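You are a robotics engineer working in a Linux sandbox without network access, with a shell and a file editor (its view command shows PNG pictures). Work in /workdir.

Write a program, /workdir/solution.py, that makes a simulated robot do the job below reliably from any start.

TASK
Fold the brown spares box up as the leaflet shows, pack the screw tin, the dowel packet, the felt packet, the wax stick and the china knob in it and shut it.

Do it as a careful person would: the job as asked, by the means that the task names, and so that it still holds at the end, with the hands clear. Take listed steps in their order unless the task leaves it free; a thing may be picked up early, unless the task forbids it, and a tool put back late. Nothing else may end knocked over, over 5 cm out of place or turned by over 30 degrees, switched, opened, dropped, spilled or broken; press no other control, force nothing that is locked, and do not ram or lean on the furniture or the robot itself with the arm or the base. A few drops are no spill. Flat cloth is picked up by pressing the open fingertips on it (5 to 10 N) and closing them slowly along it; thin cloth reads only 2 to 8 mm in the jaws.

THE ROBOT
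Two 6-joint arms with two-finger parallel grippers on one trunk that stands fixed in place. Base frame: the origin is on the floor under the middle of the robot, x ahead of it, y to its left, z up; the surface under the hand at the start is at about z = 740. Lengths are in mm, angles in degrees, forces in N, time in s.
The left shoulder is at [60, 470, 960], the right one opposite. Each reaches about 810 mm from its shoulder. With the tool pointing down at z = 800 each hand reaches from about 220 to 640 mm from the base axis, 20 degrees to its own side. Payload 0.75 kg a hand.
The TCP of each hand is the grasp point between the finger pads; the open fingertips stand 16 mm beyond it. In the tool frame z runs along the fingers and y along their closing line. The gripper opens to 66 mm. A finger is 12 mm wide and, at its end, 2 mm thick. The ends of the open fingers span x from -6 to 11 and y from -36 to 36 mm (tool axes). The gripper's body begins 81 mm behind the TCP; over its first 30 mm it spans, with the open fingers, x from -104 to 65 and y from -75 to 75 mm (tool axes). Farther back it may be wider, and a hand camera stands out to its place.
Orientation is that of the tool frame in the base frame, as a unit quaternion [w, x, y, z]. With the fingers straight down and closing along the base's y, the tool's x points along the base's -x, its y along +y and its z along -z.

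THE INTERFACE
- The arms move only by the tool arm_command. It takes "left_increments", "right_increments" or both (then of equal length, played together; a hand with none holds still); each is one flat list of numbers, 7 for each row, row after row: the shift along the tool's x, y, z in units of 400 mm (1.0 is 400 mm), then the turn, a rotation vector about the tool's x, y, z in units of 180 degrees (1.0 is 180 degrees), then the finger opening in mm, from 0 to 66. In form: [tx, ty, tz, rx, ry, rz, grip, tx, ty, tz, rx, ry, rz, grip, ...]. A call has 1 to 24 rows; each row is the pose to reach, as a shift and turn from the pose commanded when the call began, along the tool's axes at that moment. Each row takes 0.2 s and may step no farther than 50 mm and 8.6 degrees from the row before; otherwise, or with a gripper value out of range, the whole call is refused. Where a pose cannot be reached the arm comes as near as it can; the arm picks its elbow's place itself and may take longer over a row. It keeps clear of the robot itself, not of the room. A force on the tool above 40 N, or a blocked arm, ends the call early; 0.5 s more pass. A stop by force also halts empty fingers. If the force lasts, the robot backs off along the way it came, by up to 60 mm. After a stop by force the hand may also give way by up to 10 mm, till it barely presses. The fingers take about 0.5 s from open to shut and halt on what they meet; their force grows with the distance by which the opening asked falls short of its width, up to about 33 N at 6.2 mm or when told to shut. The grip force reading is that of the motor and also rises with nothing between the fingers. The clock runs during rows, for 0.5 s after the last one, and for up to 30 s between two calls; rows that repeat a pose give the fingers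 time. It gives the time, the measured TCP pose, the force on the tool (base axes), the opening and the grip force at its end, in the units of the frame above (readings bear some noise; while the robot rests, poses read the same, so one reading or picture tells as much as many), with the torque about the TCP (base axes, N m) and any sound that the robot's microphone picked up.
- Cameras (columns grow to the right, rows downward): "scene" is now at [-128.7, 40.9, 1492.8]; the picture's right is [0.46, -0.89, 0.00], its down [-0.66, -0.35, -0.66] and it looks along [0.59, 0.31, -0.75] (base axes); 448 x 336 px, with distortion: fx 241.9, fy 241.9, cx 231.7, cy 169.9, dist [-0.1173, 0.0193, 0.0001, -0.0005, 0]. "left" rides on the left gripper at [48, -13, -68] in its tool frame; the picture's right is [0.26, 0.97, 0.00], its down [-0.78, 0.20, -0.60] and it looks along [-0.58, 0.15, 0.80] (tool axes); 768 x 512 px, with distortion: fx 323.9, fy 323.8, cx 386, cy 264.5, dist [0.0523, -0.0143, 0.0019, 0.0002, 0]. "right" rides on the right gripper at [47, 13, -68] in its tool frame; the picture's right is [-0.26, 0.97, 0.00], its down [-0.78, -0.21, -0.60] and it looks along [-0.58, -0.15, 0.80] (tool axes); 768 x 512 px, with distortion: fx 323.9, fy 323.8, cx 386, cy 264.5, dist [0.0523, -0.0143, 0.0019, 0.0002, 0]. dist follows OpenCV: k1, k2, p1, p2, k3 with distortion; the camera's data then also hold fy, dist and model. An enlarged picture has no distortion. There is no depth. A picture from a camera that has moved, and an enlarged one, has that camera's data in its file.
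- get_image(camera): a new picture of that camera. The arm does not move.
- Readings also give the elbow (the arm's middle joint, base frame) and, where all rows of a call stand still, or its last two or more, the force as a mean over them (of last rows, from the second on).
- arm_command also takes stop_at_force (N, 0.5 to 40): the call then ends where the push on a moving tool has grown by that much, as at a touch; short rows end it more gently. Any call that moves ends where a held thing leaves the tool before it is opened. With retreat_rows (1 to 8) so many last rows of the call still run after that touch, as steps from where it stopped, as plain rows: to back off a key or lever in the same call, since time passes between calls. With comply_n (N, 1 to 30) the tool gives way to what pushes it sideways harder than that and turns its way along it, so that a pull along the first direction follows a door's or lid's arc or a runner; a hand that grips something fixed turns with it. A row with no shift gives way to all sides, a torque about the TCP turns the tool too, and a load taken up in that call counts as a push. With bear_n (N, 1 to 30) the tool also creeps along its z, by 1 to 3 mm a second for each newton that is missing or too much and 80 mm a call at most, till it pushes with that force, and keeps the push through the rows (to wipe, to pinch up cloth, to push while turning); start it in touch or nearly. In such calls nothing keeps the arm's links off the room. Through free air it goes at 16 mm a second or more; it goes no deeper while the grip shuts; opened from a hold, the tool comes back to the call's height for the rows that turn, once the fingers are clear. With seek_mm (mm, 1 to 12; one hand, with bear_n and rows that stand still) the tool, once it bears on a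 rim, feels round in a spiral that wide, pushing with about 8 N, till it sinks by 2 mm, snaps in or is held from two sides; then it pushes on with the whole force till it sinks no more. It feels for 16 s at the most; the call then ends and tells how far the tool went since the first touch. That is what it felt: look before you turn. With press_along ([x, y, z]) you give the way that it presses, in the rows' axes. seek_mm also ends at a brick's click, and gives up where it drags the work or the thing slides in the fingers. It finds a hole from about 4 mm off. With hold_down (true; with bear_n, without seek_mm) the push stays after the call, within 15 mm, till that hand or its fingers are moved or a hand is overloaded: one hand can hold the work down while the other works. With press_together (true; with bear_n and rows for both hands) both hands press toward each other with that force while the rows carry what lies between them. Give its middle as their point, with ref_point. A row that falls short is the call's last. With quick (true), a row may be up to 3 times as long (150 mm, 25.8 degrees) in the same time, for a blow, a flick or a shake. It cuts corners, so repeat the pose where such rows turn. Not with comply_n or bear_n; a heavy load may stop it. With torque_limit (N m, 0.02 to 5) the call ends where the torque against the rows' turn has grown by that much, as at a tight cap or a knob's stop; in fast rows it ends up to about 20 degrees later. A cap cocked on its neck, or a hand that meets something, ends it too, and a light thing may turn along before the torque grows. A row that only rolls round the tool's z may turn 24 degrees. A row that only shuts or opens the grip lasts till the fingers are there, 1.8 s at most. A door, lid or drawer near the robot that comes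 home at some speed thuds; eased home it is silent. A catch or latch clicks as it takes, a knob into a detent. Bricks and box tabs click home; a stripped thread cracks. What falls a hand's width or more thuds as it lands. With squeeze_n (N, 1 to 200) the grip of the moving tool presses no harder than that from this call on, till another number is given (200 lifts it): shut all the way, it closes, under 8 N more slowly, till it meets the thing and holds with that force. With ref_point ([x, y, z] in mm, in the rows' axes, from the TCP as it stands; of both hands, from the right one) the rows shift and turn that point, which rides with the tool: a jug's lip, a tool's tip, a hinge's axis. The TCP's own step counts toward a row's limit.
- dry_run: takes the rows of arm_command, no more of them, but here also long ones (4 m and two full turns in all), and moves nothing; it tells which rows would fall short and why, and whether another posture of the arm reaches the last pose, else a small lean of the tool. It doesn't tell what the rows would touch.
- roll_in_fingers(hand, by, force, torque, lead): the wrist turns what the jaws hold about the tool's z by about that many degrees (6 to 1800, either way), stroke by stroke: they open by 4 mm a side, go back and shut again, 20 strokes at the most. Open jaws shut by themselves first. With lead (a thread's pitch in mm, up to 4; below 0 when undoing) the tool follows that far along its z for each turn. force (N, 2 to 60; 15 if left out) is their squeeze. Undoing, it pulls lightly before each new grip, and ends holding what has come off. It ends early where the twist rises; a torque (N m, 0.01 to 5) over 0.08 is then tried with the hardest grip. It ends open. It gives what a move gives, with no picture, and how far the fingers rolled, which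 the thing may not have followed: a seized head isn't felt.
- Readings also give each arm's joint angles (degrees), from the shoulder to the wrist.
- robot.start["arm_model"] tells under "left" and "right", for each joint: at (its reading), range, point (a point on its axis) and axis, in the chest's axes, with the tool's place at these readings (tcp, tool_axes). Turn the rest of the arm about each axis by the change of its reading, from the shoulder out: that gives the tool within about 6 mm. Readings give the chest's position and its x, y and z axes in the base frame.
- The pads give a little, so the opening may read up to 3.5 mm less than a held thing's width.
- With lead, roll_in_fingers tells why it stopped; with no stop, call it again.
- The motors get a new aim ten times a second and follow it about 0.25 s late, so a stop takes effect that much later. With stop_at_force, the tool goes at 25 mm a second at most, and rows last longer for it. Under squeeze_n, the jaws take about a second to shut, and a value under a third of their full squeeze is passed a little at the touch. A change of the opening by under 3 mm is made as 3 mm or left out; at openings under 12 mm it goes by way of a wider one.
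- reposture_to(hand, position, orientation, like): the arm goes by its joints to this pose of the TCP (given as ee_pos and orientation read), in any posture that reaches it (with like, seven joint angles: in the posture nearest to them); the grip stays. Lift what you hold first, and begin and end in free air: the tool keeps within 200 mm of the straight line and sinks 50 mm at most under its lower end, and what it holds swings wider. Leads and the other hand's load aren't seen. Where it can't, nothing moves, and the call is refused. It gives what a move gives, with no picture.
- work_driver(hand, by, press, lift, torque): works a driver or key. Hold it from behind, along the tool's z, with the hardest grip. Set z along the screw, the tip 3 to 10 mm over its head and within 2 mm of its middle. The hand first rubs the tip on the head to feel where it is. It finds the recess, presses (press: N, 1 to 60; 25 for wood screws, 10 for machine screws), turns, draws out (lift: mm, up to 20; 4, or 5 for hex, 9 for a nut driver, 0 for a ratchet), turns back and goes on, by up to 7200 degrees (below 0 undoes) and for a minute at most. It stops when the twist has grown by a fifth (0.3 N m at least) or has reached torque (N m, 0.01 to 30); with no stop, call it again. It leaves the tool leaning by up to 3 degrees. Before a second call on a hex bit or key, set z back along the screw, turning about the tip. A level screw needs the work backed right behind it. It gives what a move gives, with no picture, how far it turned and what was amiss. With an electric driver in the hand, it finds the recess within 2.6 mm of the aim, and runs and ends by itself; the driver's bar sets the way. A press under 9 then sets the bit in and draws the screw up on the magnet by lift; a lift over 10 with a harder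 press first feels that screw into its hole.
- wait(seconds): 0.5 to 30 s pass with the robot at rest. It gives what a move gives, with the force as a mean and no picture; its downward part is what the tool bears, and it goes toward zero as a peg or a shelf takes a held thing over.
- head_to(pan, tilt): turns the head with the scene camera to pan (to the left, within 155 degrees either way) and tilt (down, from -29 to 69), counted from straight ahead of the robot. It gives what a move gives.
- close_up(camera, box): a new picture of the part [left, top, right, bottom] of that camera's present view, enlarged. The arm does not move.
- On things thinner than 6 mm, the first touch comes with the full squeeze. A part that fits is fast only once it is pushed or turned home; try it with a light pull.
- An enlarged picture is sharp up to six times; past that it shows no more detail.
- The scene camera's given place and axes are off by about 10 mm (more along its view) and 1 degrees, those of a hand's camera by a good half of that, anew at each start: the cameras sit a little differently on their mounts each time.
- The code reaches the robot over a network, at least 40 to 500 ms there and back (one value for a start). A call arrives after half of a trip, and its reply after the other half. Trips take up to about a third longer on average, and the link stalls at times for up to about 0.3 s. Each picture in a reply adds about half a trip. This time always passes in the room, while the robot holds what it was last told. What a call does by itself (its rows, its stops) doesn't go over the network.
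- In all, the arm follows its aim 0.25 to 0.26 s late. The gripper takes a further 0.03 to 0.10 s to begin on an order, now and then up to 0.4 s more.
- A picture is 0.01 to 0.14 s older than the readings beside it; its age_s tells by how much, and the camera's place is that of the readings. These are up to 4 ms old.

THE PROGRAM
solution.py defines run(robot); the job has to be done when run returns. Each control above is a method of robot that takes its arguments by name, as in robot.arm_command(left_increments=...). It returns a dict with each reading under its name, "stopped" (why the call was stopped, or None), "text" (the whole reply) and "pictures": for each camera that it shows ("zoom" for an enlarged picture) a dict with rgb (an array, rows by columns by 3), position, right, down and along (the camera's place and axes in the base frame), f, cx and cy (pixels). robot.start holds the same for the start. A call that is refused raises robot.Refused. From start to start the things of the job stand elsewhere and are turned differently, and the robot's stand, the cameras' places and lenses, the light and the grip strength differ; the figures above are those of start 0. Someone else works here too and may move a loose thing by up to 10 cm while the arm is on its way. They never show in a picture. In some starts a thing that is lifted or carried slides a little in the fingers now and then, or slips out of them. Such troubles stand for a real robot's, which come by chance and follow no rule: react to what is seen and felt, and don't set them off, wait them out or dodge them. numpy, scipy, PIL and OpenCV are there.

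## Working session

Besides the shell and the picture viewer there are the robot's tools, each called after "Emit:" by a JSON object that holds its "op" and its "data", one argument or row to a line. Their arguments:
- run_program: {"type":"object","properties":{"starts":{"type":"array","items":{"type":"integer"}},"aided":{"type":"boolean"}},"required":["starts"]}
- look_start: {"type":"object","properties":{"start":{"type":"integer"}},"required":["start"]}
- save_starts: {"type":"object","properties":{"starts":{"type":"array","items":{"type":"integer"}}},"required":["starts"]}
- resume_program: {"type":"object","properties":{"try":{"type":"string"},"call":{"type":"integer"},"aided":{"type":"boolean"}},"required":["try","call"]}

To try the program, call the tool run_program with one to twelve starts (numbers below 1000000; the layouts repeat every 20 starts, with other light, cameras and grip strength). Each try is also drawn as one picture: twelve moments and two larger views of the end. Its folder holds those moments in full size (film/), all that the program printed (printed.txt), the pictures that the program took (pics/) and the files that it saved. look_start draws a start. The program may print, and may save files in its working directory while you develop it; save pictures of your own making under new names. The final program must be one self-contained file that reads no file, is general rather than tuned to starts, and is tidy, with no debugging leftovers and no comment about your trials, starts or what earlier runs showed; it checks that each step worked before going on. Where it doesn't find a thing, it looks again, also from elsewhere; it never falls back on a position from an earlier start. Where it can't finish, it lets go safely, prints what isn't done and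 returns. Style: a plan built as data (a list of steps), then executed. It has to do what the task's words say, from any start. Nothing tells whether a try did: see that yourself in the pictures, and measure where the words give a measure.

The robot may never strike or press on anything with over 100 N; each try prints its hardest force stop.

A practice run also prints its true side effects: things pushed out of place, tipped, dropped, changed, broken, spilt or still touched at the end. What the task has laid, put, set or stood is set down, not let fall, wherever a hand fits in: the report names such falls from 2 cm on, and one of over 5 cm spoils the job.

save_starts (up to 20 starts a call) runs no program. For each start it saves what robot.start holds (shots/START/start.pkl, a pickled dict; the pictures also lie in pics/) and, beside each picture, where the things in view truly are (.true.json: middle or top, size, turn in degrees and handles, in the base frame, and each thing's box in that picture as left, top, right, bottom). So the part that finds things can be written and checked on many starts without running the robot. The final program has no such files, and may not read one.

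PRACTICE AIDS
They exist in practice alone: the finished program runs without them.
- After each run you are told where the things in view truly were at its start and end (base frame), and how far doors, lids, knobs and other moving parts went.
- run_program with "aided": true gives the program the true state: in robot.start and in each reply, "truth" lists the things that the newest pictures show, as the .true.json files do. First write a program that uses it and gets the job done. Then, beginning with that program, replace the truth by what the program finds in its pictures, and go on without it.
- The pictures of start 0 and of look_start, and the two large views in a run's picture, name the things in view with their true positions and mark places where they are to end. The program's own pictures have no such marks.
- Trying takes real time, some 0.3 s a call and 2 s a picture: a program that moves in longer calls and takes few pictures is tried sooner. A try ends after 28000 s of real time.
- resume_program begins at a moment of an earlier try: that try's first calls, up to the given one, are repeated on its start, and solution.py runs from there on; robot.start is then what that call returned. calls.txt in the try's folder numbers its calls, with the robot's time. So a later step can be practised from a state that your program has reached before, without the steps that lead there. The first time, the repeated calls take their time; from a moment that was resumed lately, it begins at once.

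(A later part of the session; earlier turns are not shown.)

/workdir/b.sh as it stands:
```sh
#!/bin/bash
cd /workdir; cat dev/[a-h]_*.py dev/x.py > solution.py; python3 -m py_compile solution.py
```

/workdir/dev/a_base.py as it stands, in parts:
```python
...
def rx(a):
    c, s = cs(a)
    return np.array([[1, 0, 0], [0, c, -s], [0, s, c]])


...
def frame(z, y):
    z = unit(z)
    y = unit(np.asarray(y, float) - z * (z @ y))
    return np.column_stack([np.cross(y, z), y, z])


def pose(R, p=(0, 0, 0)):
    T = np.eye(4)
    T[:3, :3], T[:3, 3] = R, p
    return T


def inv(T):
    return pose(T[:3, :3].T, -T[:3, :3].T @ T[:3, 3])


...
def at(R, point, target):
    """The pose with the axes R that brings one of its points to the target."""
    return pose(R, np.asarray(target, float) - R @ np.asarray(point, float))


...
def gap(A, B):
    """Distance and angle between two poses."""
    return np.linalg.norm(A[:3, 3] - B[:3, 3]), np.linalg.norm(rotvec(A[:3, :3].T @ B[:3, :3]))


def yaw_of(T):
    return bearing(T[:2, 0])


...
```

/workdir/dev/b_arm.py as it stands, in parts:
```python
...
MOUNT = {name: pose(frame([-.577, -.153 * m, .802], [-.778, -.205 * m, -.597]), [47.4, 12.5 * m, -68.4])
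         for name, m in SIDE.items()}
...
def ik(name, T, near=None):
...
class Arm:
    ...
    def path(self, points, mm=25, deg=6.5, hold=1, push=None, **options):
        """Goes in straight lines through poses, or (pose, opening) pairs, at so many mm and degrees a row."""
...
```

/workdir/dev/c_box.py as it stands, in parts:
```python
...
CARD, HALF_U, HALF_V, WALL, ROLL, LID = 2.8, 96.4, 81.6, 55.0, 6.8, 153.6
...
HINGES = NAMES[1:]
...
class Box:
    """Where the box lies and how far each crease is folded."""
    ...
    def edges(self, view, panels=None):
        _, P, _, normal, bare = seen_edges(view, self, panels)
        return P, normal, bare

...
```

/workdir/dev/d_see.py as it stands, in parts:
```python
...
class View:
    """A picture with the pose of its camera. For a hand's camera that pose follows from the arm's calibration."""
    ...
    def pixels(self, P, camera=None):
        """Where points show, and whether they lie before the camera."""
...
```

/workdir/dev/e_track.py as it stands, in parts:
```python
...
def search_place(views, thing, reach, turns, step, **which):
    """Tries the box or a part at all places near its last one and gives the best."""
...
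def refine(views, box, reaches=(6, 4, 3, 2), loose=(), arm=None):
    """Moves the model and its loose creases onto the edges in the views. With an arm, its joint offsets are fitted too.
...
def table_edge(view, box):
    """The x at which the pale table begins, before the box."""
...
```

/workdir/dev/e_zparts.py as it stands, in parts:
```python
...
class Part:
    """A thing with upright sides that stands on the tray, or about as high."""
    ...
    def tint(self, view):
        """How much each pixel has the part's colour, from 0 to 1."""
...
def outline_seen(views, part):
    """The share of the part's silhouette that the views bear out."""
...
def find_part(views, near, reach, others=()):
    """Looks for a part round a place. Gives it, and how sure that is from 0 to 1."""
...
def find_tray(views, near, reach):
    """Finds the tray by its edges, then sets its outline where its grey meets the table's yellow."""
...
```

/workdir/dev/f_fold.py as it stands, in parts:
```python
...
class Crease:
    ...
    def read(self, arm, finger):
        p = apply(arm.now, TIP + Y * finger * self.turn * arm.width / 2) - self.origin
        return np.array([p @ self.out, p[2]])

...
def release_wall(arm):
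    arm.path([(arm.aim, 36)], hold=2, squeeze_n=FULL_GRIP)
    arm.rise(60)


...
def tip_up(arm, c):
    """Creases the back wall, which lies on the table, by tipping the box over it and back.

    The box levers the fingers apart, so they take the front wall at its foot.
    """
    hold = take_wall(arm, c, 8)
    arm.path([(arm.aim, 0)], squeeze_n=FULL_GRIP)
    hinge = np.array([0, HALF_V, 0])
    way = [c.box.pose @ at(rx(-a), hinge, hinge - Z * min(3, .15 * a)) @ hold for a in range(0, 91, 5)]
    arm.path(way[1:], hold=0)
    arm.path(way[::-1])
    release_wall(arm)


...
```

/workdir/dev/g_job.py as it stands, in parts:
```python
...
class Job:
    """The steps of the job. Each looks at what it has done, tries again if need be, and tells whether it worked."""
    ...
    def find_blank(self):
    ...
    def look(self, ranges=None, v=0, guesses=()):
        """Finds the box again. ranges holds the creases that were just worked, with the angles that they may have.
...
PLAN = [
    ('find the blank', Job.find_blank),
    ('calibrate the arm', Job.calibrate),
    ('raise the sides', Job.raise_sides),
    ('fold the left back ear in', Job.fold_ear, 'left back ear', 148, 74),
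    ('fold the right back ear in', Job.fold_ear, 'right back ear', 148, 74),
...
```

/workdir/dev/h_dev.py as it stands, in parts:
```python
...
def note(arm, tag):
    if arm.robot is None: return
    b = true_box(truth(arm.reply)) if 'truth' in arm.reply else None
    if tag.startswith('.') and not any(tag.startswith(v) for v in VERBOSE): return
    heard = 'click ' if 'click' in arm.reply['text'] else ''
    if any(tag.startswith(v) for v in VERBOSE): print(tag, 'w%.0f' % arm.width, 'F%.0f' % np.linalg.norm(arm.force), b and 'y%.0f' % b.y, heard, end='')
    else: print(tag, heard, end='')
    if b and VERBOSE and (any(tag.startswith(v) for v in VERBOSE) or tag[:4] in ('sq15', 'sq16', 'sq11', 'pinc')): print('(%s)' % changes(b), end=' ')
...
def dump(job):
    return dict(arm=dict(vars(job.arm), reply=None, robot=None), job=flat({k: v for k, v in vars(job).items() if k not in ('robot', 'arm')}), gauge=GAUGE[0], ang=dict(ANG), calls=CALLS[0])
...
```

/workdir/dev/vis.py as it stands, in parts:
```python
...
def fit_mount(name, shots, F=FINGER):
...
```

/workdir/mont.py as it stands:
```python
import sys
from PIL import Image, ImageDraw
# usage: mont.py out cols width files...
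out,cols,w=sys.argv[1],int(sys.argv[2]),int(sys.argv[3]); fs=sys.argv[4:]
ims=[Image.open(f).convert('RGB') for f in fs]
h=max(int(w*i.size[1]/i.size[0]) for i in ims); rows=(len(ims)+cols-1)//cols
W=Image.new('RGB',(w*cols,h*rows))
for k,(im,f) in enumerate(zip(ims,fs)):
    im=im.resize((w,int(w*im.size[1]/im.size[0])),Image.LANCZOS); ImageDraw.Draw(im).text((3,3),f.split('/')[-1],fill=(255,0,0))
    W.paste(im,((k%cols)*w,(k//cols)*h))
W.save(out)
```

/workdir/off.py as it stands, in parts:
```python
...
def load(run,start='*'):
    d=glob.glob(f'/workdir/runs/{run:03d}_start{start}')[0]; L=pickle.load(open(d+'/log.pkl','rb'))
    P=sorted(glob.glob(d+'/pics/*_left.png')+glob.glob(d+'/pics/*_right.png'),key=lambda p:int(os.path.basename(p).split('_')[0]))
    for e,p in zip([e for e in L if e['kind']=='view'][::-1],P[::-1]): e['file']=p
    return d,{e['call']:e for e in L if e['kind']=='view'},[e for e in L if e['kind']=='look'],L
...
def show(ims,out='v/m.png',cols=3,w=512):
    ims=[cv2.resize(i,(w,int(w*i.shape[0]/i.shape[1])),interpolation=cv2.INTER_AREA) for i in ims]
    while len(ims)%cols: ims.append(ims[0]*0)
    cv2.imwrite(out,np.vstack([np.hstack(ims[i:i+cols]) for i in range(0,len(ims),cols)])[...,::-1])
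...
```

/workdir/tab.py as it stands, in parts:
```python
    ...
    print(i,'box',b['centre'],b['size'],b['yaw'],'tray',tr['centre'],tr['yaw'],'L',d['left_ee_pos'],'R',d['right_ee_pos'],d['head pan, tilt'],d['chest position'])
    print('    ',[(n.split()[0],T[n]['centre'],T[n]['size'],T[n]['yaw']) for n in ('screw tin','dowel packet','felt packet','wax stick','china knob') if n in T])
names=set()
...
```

View /tmp/m514.png

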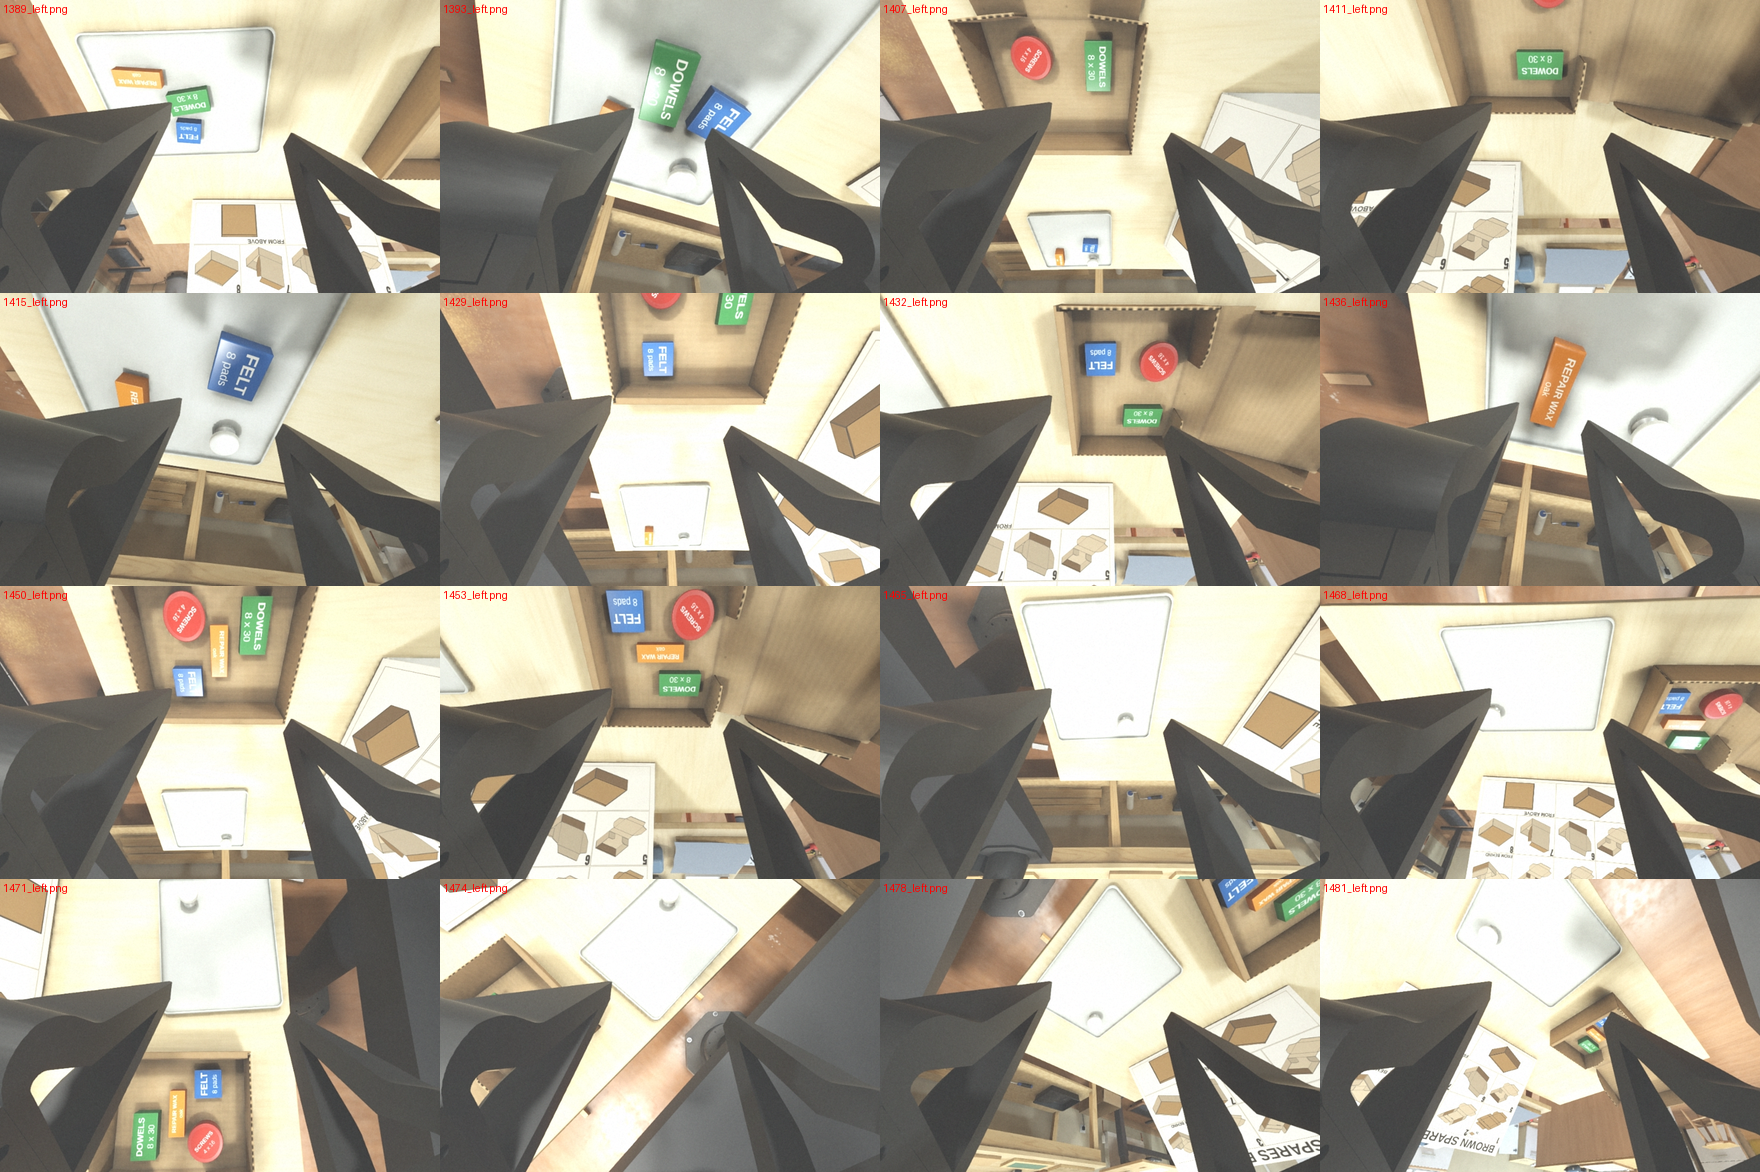

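View /tmp/m502.png

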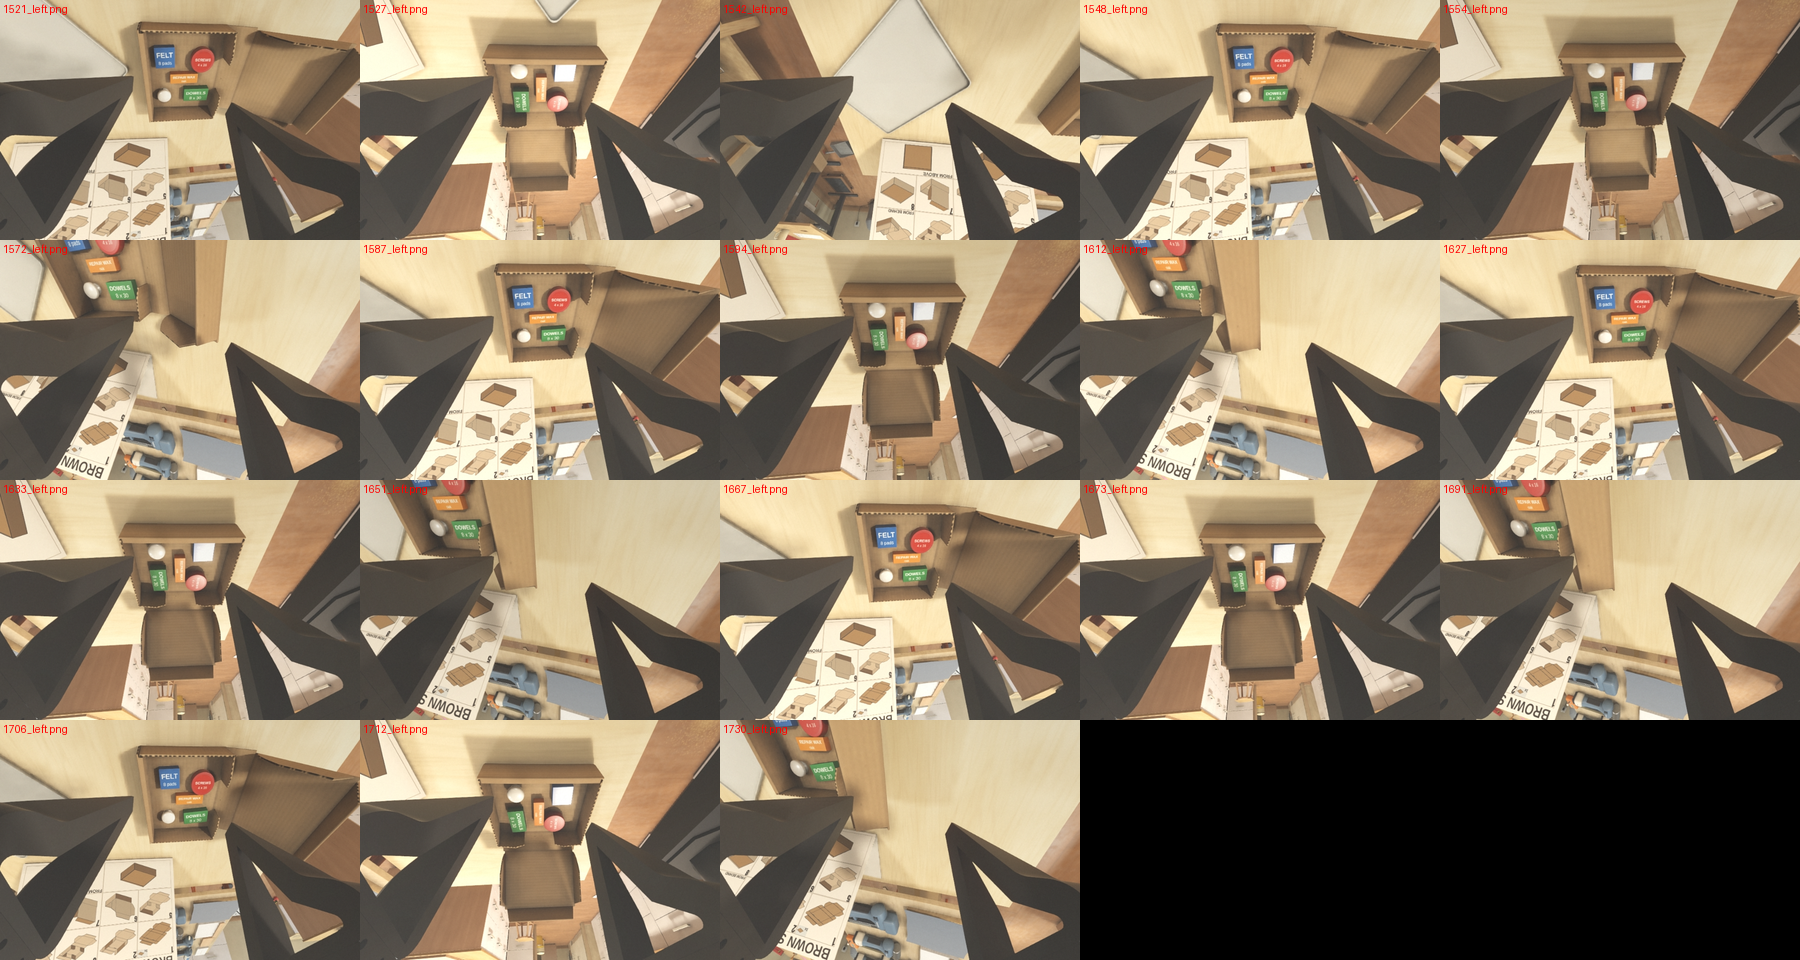

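```bash
cd /workdir && f=""; for s in 500 501 503 504 508 509 511 516 518 519; do cp $(ls -v runs/136_start$s/pics/*_left.png | tail -6 | head -1) /tmp/p$s.png; f="$f /tmp/p$s.png"; done; python3 mont.py /tmp/packed.png 4 440 $f; cat off.py; cat t37.py | head -60; ls -v runs/136_start514/pics/*_left.png | head -20 | xargs -n1 basename | tr '\n' ' '; ls -v runs/136_start514/pics/*_left.png | tail -32 | xargs -n1 basename | tr '\n' ' '
```

```text
from lib import *; use('a_base.py','b_arm.py','c_box.py','d_see.py','e_track.py','e_zparts.py'); import time
SHORT = {n: ''.join(w[0] for w in n.split()) + ('d' if n == 'lid' else '') for n in NAMES}
class Fake(Arm):
    def __init__(s,e): s.name=e['hand']; s.offset,s.shift,s.mount,s.q,s.width=e['offset'],e['shift'],e['mount'],e['q'],e['width']
def load(run,start='*'):
    d=glob.glob(f'/workdir/runs/{run:03d}_start{start}')[0]; L=pickle.load(open(d+'/log.pkl','rb'))
    P=sorted(glob.glob(d+'/pics/*_left.png')+glob.glob(d+'/pics/*_right.png'),key=lambda p:int(os.path.basename(p).split('_')[0]))
    for e,p in zip([e for e in L if e['kind']=='view'][::-1],P[::-1]): e['file']=p
    return d,{e['call']:e for e in L if e['kind']=='view'},[e for e in L if e['kind']=='look'],L
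def view(d,e):
    f=e['lens']; rgb=cv2.imread(e['file'])[...,::-1].copy()
    return View(dict(rgb=rgb,f=f[0],fy=f[1],cx=f[2],cy=f[3],dist=list(f[4:]),along=Z,down=Y,position=(0,0,0)),Fake(e))
mk=lambda d: Box(d['x'],d['y'],d['yaw'],d['angles'])
def draw(v,boxes,cols=((255,0,0),(0,160,255))):
    im=v.rgb.copy()
    for b,c in zip(boxes,cols):
        for p in seen_edges(v,b)[2]: cv2.circle(im,tuple(int(round(a)) for a in p),1,c,-1)
    return im
def show(ims,out='v/m.png',cols=3,w=512):
    ims=[cv2.resize(i,(w,int(w*i.shape[0]/i.shape[1])),interpolation=cv2.INTER_AREA) for i in ims]
    while len(ims)%cols: ims.append(ims[0]*0)
    cv2.imwrite(out,np.vstack([np.hstack(ims[i:i+cols]) for i in range(0,len(ims),cols)])[...,::-1])
def diff(b,t,seen=None,lim=3):
    return '%.0f %.0f %.1f '%(b.x-t.x,b.y-t.y,b.yaw-t.yaw)+' '.join('%s%s %.0f/%.0f'%(SHORT[n],'' if seen is None or n in seen else '?',b[n],t[n]) for n in HINGES if abs(b[n]-t[n])>lim)
import pickle,glob,os,sys
for p in sorted(glob.glob('runs/*/log.pkl')):
    n=int(p.split('/')[1].split('_')[0])
    if n<95: continue
    try: L=pickle.load(open(p,'rb'))
    except Exception as e: continue
    S={e['i']:e for e in L if e['kind']=='step' and 'job' in e}
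    if 3 in S and 11 in S and S[11]['ang']['wall top']:
        a=S[3]['ang']; est=S[3]['job']['box'][4]; b=S[11]['ang']
        print(p.split('/')[1],' '.join('%s %.0f/%.0f'%(k,a[n],est[n]) for k,n in (('ls','left side'),('lfe','left front ear'),('lbe','left back ear'),('rs','right side'),('rfe','right front ear'),('rbe','right back ear'))),'-> %.0f %.0f'%(b['left side'],b['right side']))
000_left.png 006_left.png 010_left.png 014_left.png 019_left.png 022_left.png 028_left.png 031_left.png 035_left.png 039_left.png 042_left.png 046_left.png 051_left.png 054_left.png 058_left.png 093_left.png 098_left.png 102_left.png 105_left.png 129_left.png 1304_left.png 1307_left.png 1310_left.png 1324_left.png 1327_left.png 1330_left.png 1339_left.png 1342_left.png 1345_left.png 1349_left.png 1352_left.png 1356_left.png 1370_left.png 1373_left.png 1377_left.png 1386_left.png 1389_left.png 1393_left.png 1407_left.png 1411_left.png 1415_left.png 1429_left.png 1432_left.png 1436_left.png 1450_left.png 1453_left.png 1465_left.png 1468_left.png 1471_left.png 1474_left.png 1478_left.png 1481_left.png 
```

View /tmp/packed.png

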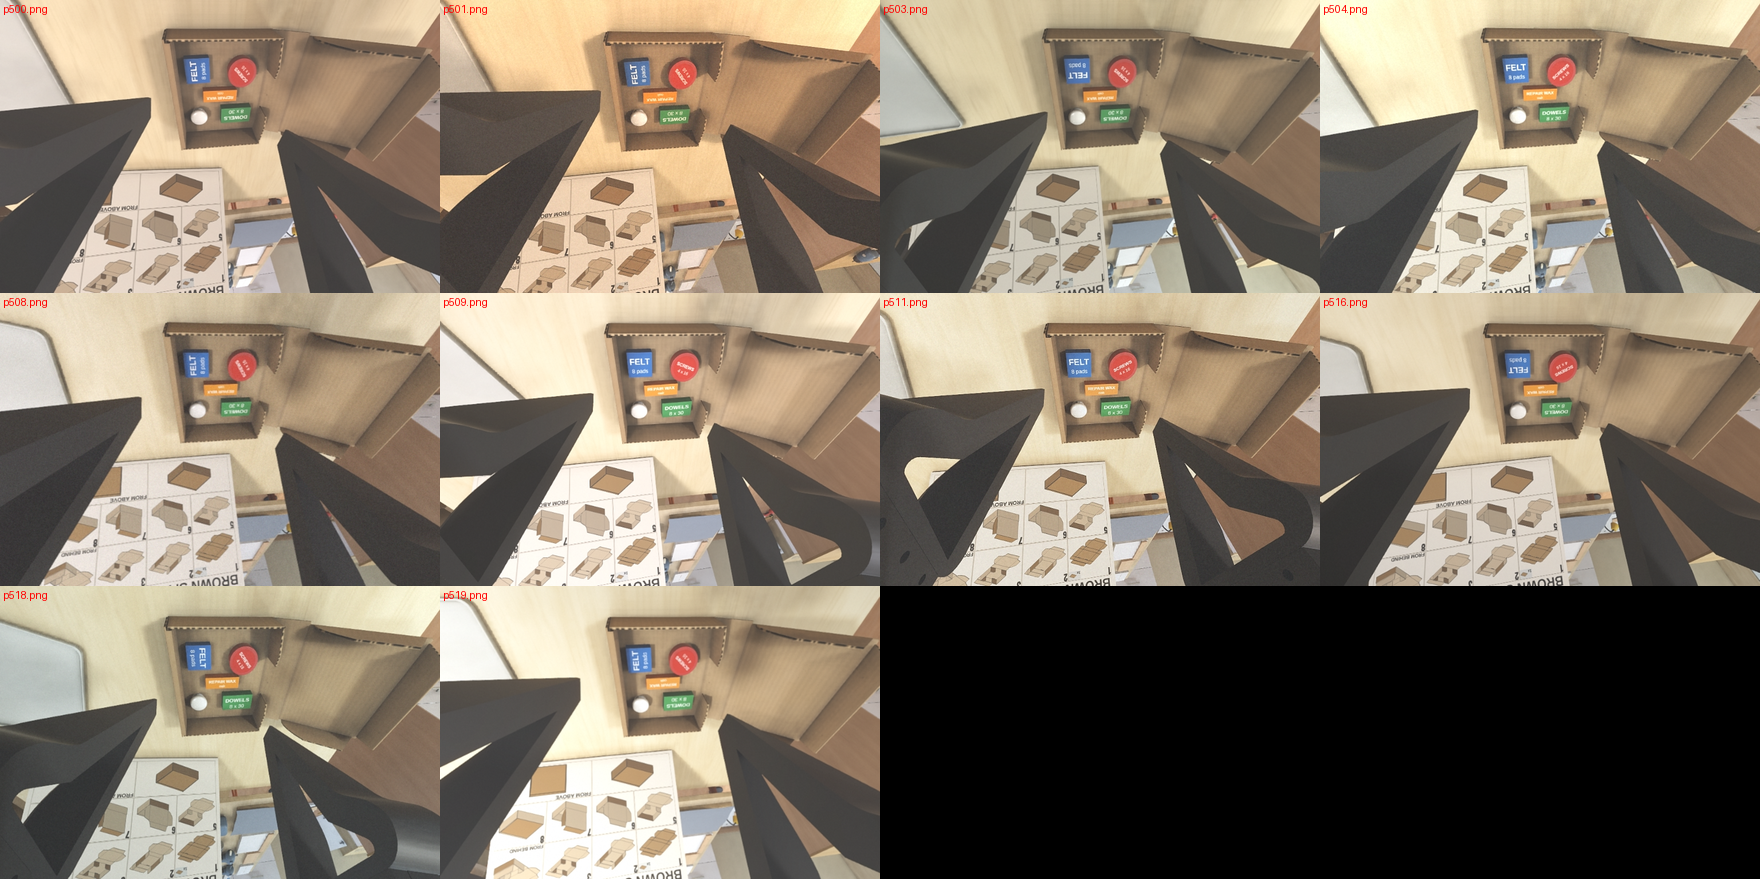

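```bash
cd /workdir && nproc && cat lib.py && cat > offu.py <<'E'
from off import *
import json
def pics(d):
    return sorted(glob.glob(d+'/pics/*_left.png'),key=lambda p:int(os.path.basename(p).split('_')[0]))
def raw(p):
    j=json.load(open(p[:-4]+'.json')); j['rgb']=cv2.imread(p)[...,::-1].copy(); return j
class U(Arm):
    def __init__(s): s.name='left'; s.offset=np.zeros(6); s.shift=np.zeros(3); s.mount=MOUNT['left']
def mkview(arm,p,width=66):
    j=raw(p); T=pose(frame(j['along'],j['down']),j['position'])@inv(MOUNT['left']); arm.q=ik('left',T); arm.width=width
    v=View(j,arm); v.file=p; return v
def calib(d):
    arm=U(); c=d+'/cal.pkl'
    if os.path.exists(c):
        arm.offset,arm.shift,arm.mount,b,f=pickle.load(open(c,'rb')); return arm,Box(*b),f
    P=pics(d); box,_=find_blank(View(raw(d+'/pics/000_scene.png')))
    arm.mount=fit_mount('left',[mkview(arm,p,w) for p,w in zip(P[1:4],(66,45,25))])
    views=[]
    for p in [P[1]]+P[4:14]:
        v=mkview(arm,p)
        if not views: box=search_place([v],box,90,np.arange(-10,11,2),5)
        views.append(v); box,_=refine(views,box,(30,18,10,6,3) if len(views)<6 else (8,4),arm=arm)
    box,f=refine(views,box,(4,3,2),arm=arm)
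    pickle.dump((arm.offset,arm.shift,arm.mount,(box.x,box.y,box.yaw),f),open(c,'wb')); return arm,box,f
E
cat > t38.py <<'E'
from offu import *
d='runs/136_start514'; arm,box,f=calib(d); print(box.x,box.y,box.yaw,f)
P=pics(d)[-6:]; V=[mkview(arm,p) for p in P]
for n in (3,6):
    views=V[:n]; tray,sure=find_tray(views,Part('tray',390,150,-87),160); print('tray',tray.x,tray.y,tray.yaw,sure)
    part,found=find_part(views,Part('china knob',tray.x,tray.y),240,[tray,Part('walls',448,426,-1)]); print('knob',part.x,part.y,found, outline_seen(views,part))
    k=search_place(views,Part('china knob',438,75),12,[0],1); print('at truth',k.x,k.y,outline_seen(views,k),[round(outline_seen([v],k),2) for v in views])
ims=[]
for v in V:
    uv=v.pixels(k.pose[:3,3][None]+Z*15)[0].astype(int); im=v.rgb.copy(); im2=im.copy()
    for p in v.pixels(k.edges(v)[0]): cv2.circle(im2,tuple(int(round(a)) for a in p),0,(255,0,0),-1)
    t=(k.tint(v)*255).astype(np.uint8); t=np.dstack([t]*3)
    cut=lambda a: cv2.copyMakeBorder(a,50,50,50,50,cv2.BORDER_CONSTANT)[uv[1]:uv[1]+100,uv[0]:uv[0]+100]
    ims+=[cut(im),cut(im2),cut(t)]
show([cv2.resize(i,(300,300),interpolation=cv2.INTER_CUBIC) for i in ims],'/tmp/k.png',6,300)
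E
python3 t38.py
```

```text
2
import pickle,glob,json,os,sys
def use(*fs):
    g=sys._getframe(1).f_globals
    for f in fs: exec(compile(open('/workdir/dev/'+f).read(),f,'exec'),g)
    g['np'].set_printoptions(precision=2,suppress=True,linewidth=200)
425.685515150939 413.123251161649 -9.950219135188465 0.8912386706948641
tray 391.0 159.0 -86.5 0.9235668789808917
knob 307.0 260.0 0.4230769230769231 0.4230769230769231
at truth 442.0 83.0 0.38235294117647056 [np.float64(0.35), np.float64(0.44), np.float64(0.38)]
tray 391.0 159.0 -86.5 0.954118873826903
knob 456.0 267.0 0.3972602739726027 0.3972602739726027
at truth 442.0 83.0 0.4589041095890411 [np.float64(0.35), np.float64(0.44), np.float64(0.38), np.float64(0.42), np.float64(0.58), np.float64(0.58)]
```

View /tmp/k.png

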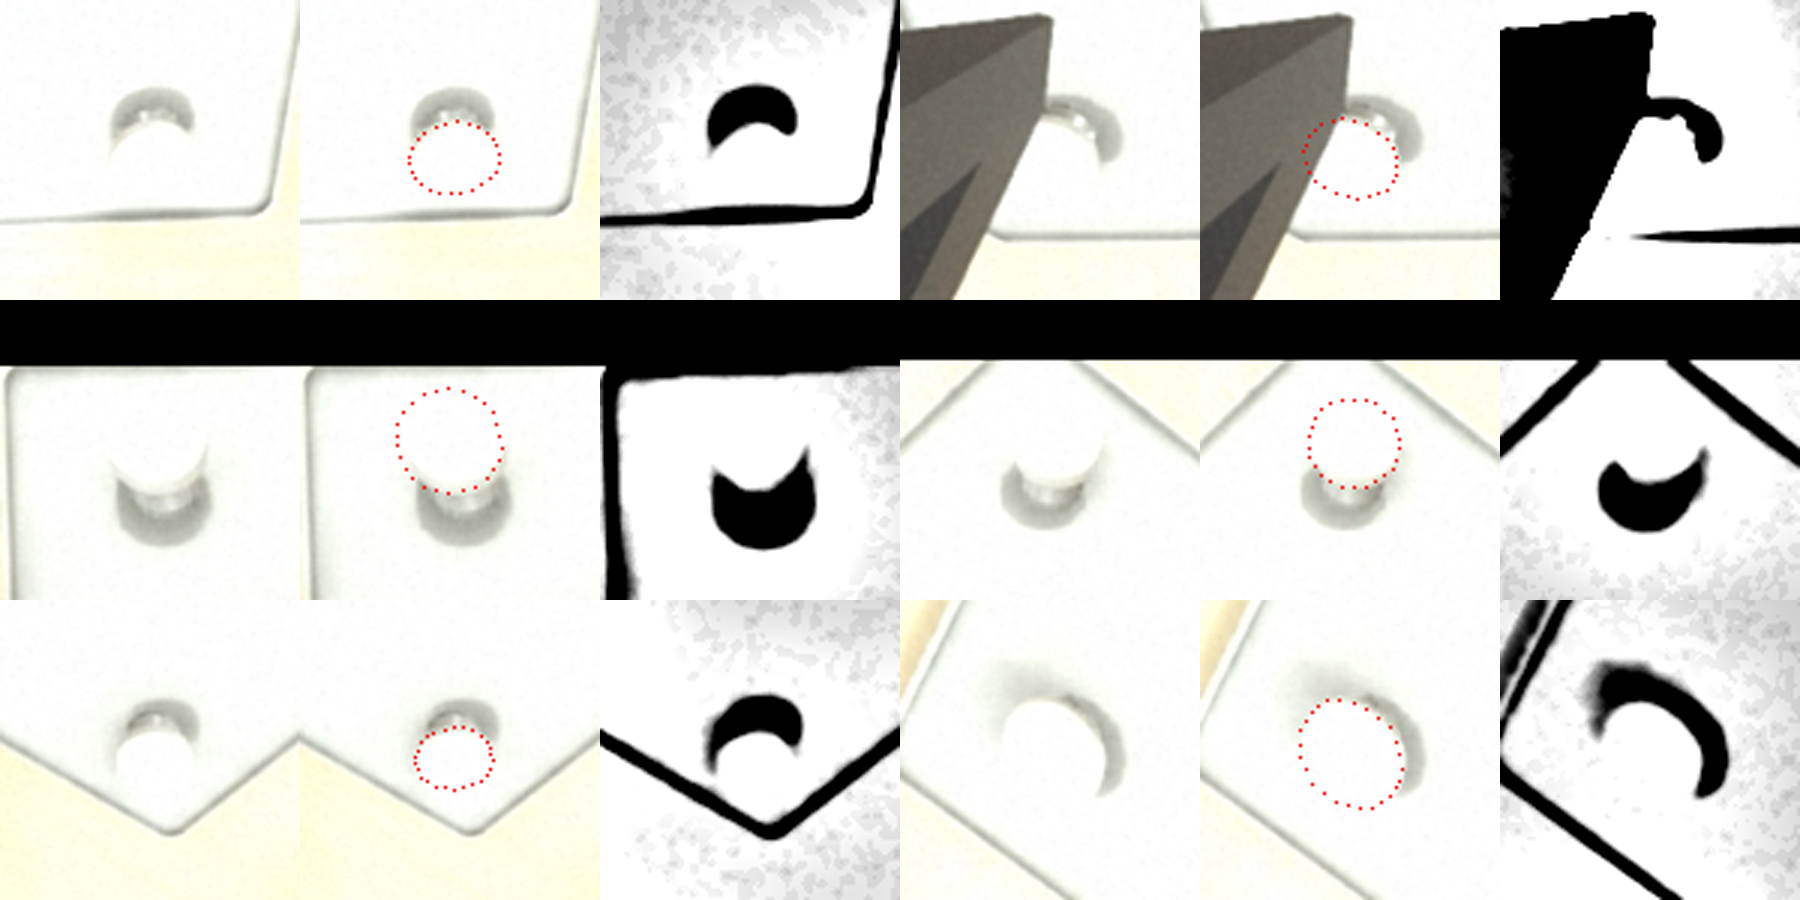

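Emit:
{"op": "save_starts", "data": {
  "starts": [502]
}}

```text
shots/502: start.pkl, pics/000_scene.true.json, pics/000_right.true.json, pics/000_left.true.json
```

```bash
cd /workdir && awk 'NR>1{d=$2-p; if ($4=="arm_command" && d>4.3 && $1>950) print $1,$2,d} {p=$2}' runs/136_start502/calls.txt | head -30 | tr '\n' ';'; echo; sed -n 1085,1215p runs/136_start502/calls.txt | awk '{printf "%s %.1f %s | ", $1,$2-p,substr($4,1,3); p=$2}'
```

```text
1200 1791.4 5.4;1229 1841.5 5.4;1254 1881.0 5.4;1260 1894.3 5.4;1301 1959.8 4.9;1353 2047.3 5.4;1374 2081.5 4.6;1394 2112.8 4.5;1414 2143.8 4.5;1434 2176.6 4.5;1490 2263.2 5.1;1529 2332.0 4.4;1568 2402.3 4.6;1607 2471.9 5.2;1646 2542.1 5.1;1659 2570.7 11.2;
1085 1618.4 get | 1086 2.8 rep | 1087 1.1 wai | 1088 0.1 get | 1089 2.9 rep | 1090 1.6 arm | 1091 1.3 arm | 1092 1.6 arm | 1093 0.8 arm | 1094 1.1 arm | 1095 1.6 arm | 1096 1.1 arm | 1097 2.0 arm | 1098 1.4 arm | 1099 1.6 arm | 1100 1.8 arm | 1101 1.2 arm | 1102 1.7 arm | 1103 1.7 arm | 1104 1.3 arm | 1105 1.5 arm | 1106 2.6 wai | 1107 0.8 arm | 1108 1.9 arm | 1109 1.4 arm | 1110 1.2 arm | 1111 2.3 rep | 1112 1.1 wai | 1113 0.1 get | 1114 1.0 arm | 1115 1.3 rep | 1116 1.2 wai | 1117 0.1 get | 1118 2.1 rep | 1119 1.1 wai | 1120 0.1 get | 1121 2.8 rep | 1122 1.1 wai | 1123 0.1 get | 1124 4.9 rep | 1125 1.6 arm | 1126 1.4 arm | 1127 1.7 arm | 1128 1.2 arm | 1129 1.0 arm | 1130 1.2 arm | 1131 1.4 arm | 1132 1.3 arm | 1133 1.3 arm | 1134 1.5 arm | 1135 1.2 arm | 1136 2.6 wai | 1137 0.8 arm | 1138 2.6 arm | 1139 1.4 arm | 1140 1.2 arm | 1141 1.6 rep | 1142 1.1 wai | 1143 0.1 get | 1144 1.6 rep | 1145 1.1 wai | 1146 0.1 get | 1147 2.1 rep | 1148 1.1 wai | 1149 0.1 get | 1150 2.8 rep | 1151 1.1 wai | 1152 0.1 get | 1153 5.0 rep | 1154 1.6 arm | 1155 1.2 arm | 1156 2.4 arm | 1157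 1.2 arm | 1158 1.1 arm | 1159 1.3 arm | 1160 1.0 arm | 1161 1.2 arm | 1162 1.3 arm | 1163 1.2 arm | 1164 2.6 wai | 1165 0.9 arm | 1166 2.6 arm | 1167 1.6 arm | 1168 1.2 arm | 1169 1.7 rep | 1170 1.1 wai | 1171 0.1 get | 1172 1.5 rep | 1173 1.1 wai | 1174 0.1 get | 1175 2.2 rep | 1176 1.1 wai | 1177 0.1 get | 1178 2.8 rep | 1179 1.1 wai | 1180 0.1 get | 1181 3.1 rep | 1182 1.7 arm | 1183 1.2 arm | 1184 1.6 arm | 1185 0.8 arm | 1186 1.0 arm | 1187 1.6 arm | 1188 1.0 arm | 1189 2.0 arm | 1190 1.5 arm | 1191 1.6 arm | 1192 1.2 arm | 1193 1.4 arm | 1194 1.7 arm | 1195 1.9 arm | 1196 3.9 arm | 1197 2.7 arm | 1198 2.6 wai | 1199 1.0 arm | 1200 5.4 arm | 1201 2.0 arm | 1202 1.4 arm | 1203 1.7 arm | 1204 1.8 rep | 1205 1.1 wai | 1206 0.1 get | 1207 1.0 arm | 1208 3.0 rep | 1209 1.1 wai | 1210 0.1 get | 1211 2.2 rep | 1212 1.1 wai | 1213 0.1 get | 1214 2.8 rep | 1215 1.1 wai | 
```

```bash
cd /workdir && sed -n 1215,1345p runs/136_start502/calls.txt | awk '{printf "%s %.1f %s | ", $1,$2-p,substr($4,1,3); p=$2}'
cat > t39.py <<'E'
import offu
from offu import *
s=pickle.load(open('shots/502/start.pkl','rb')); p=s['pictures']['left']; w,x,y,z=s['left_orientation']
T=pose(Rotation.from_quat([x,y,z,w]).as_matrix(),s['left_ee_pos']); G=inv(T)@pose(frame(p['along'],p['down']),p['position'])
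print(); print(gap(G,MOUNT['left']))
offu.GIVEN[0]=G
d='runs/136_start502'; arm,box,f=calib(d); print(arm.offset,arm.shift,box.x,box.y,box.yaw,f)
sc=View(raw(d+'/pics/000_scene.png')); b0,_=find_blank(sc); edge=table_edge(sc,b0)-b0.x+box.x; print(edge)
pickle.dump(dict(offset=arm.offset,shift=arm.shift,mount=arm.mount,first=(box.x,box.y,box.yaw),edge=edge),open('s502.pkl','wb'))
E
sed -i "s/@inv(MOUNT\['left'\])/@inv(GIVEN[0])/; s/^def pics/GIVEN=[MOUNT['left']]\ndef pics/" offu.py; python3 t39.py
```

```text
1215 1812.0 wai | 1216 0.0 get | 1217 2.9 rep | 1218 1.6 arm | 1219 1.6 arm | 1220 1.4 arm | 1221 1.3 arm | 1222 1.0 arm | 1223 1.7 arm | 1224 1.7 arm | 1225 3.6 arm | 1226 3.8 arm | 1227 2.6 wai | 1228 0.9 arm | 1229 5.4 arm | 1230 2.4 arm | 1231 1.6 arm | 1232 1.5 arm | 1233 1.8 rep | 1234 1.1 wai | 1235 0.1 get | 1236 3.1 rep | 1237 1.1 wai | 1238 0.1 get | 1239 2.2 rep | 1240 1.0 wai | 1241 0.2 get | 1242 2.7 rep | 1243 1.1 wai | 1244 0.2 get | 1245 2.8 rep | 1246 1.6 arm | 1247 1.2 arm | 1248 2.0 arm | 1249 1.2 arm | 1250 1.1 arm | 1251 1.2 arm | 1252 1.2 arm | 1253 1.6 arm | 1254 5.4 arm | 1255 2.0 arm | 1256 1.4 arm | 1257 1.0 arm | 1258 2.6 wai | 1259 0.9 arm | 1260 5.4 arm | 1261 3.2 arm | 1262 1.5 arm | 1263 1.2 arm | 1264 1.8 rep | 1265 1.1 wai | 1266 0.1 get | 1267 1.2 arm | 1268 2.9 rep | 1269 1.1 wai | 1270 0.1 get | 1271 2.1 rep | 1272 1.1 wai | 1273 0.1 get | 1274 2.8 rep | 1275 1.1 wai | 1276 0.1 get | 1277 3.2 rep | 1278 1.6 arm | 1279 1.6 arm | 1280 3.8 arm | 1281 1.2 wai | 1282 2.0 arm | 1283 1.4 arm | 1284 1.2 arm | 1285 1.2 arm | 1286 1.3 rep | 1287 1.1 wai | 1288 0.1 get | 1289 1.9 rep | 1290 1.1 wai | 1291 0.1 get | 1292 2.8 rep | 1293 1.1 wai | 1294 0.1 get | 1295 2.9 rep | 1296 1.7 arm | 1297 2.0 arm | 1298 3.6 arm | 1299 1.1 wai | 1300 1.0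 arm | 1301 4.9 arm | 1302 3.0 arm | 1303 2.2 rep | 1304 1.1 wai | 1305 0.1 get | 1306 1.8 rep | 1307 1.1 wai | 1308 0.1 get | 1309 2.8 rep | 1310 1.1 wai | 1311 0.1 get | 1312 3.3 rep | 1313 1.5 arm | 1314 1.4 arm | 1315 1.8 arm | 1316 1.2 arm | 1317 1.2 arm | 1318 1.9 rep | 1319 1.1 wai | 1320 0.1 get | 1321 2.4 rep | 1322 1.1 wai | 1323 0.1 get | 1324 2.1 rep | 1325 1.1 wai | 1326 0.1 get | 1327 7.8 rep | 1328 1.8 arm | 1329 1.8 arm | 1330 1.8 arm | 1331 1.1 wai | 1332 3.6 arm | 1333 1.5 arm | 1334 1.2 arm | 1335 1.2 arm | 1336 1.2 rep | 1337 1.1 wai | 1338 0.1 get | 1339 2.4 rep | 1340 1.1 wai | 1341 0.1 get | 1342 2.1 rep | 1343 1.1 wai | 1344 0.1 get | 1345 7.1 rep | 
(np.float64(0.36743796044538996), np.float64(0.1237962897274371))
[ 0.   -0.05  0.1  -3.99  1.14  1.2 ] [-0.   -0.    0.09] 428.41840047997846 398.1055816095169 -3.841550094217862 0.9567233384853169
264.41840047997846
```

```bash
cd /workdir && python3 - <<'E'
def sub(p,a,b):
    s=open(p).read(); assert s.count(a)==1,(p,a,s.count(a)); open(p,'w').write(s.replace(a,b))
f='dev/f_fold.py'
sub(f,'''    The box levers the fingers apart, so they take the front wall at its foot.
    """
''','''    The box levers the fingers apart, so they take the front wall at its foot.
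    Where the box is pressed too hard on the table, the move goes on a little higher.
    """
''')
sub(f,'''    way = [c.box.pose @ at(rx(-a), hinge, hinge - Z * min(3, .15 * a)) @ hold for a in range(0, 91, 5)]
    arm.path(way[1:], hold=0)
    arm.path(way[::-1])
    release_wall(arm)
''','''    angles = np.arange(0, 91, 5)
    for sink in (3, -1, -4, -7):
        way = [c.box.pose @ at(rx(-a), hinge, hinge - Z * np.clip(sink, -.15 * a, .15 * a)) @ hold for a in angles]
        with contextlib.suppress(Trouble):
            arm.path(way[min(nearest(way, arm.aim) + 1, len(way) - 1):], hold=0)
            break
    note(arm, 'tipped%d' % sink)
    arm.path(way[nearest(way, arm.aim)::-1])
    release_wall(arm)
''')
sub('dev/a_base.py','''def yaw_of(T):''','''def nearest(poses, T):
    """The number of the pose that is turned most nearly as T is."""
    return int(np.argmin([gap(other, T)[1] for other in poses]))


def yaw_of(T):''')
sub(f,'''    hinge = np.array([0, HALF_V, 0])
    angles = np.arange(0, 91, 5)
''','''    hinge, angles = np.array([0, HALF_V, 0]), range(0, 91, 5)
''')
E
cat > t40.py <<'E'
from off import *
s=pickle.load(open('s502.pkl','rb')); flat0=dict.fromkeys(HINGES,0.0)
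ang={**flat0,**dict.fromkeys(('front wall','wall top','inner wall','left side','right side','left front ear','right front ear'),90),'left back ear':83,'right back ear':83,'left lid wing':88,'right lid wing':88,'lid flap':70}
e=dict(kind='step',i=15,calls=1294,arm=dict(offset=s['offset'],shift=s['shift'],mount=s['mount']),gauge=Box(*s['first']).pose@inv(Box(432,387,-5).pose),ang=ang,
  job=dict(box=('Box',s['edge']+180,s['first'][1]+20,0,ang),first=('Box',*s['first'],flat0),edge=s['edge'],loose={'left back ear','right back ear','lid flap','left lid wing','right lid wing'}))
pickle.dump([e],open('runs/136_start502/log.pkl','wb'))
E
python3 t40.py; cat > dev/x.py <<'E'
RESUME=('136_start502',15); STOP=None; VERBOSE=['tipped','.stage']; MAXLOOK=0
_cb=Job.crease_back
def cb(job):
    job.look(); return _cb(job)
PLAN[15]=(PLAN[15][0],cb)
E
./b.sh
cat > t41.py <<'E'
from offu import *
import multiprocessing as mp
def f(d):
    try: a,b,q=calib(d); print(d,round(b.x),round(b.y),round(b.yaw),round(q,2),flush=True)
    except Exception as e: print(d,'ERR',e,flush=True)
D=[d for n in (136,134,122,105,100) for d in sorted(glob.glob('runs/%d_start*'%n))]
for d in D: f(d)
E
OMP_NUM_THREADS=1 nohup python3 t41.py > /tmp/t41.out 2>&1 &
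```

```text
(no output)
```

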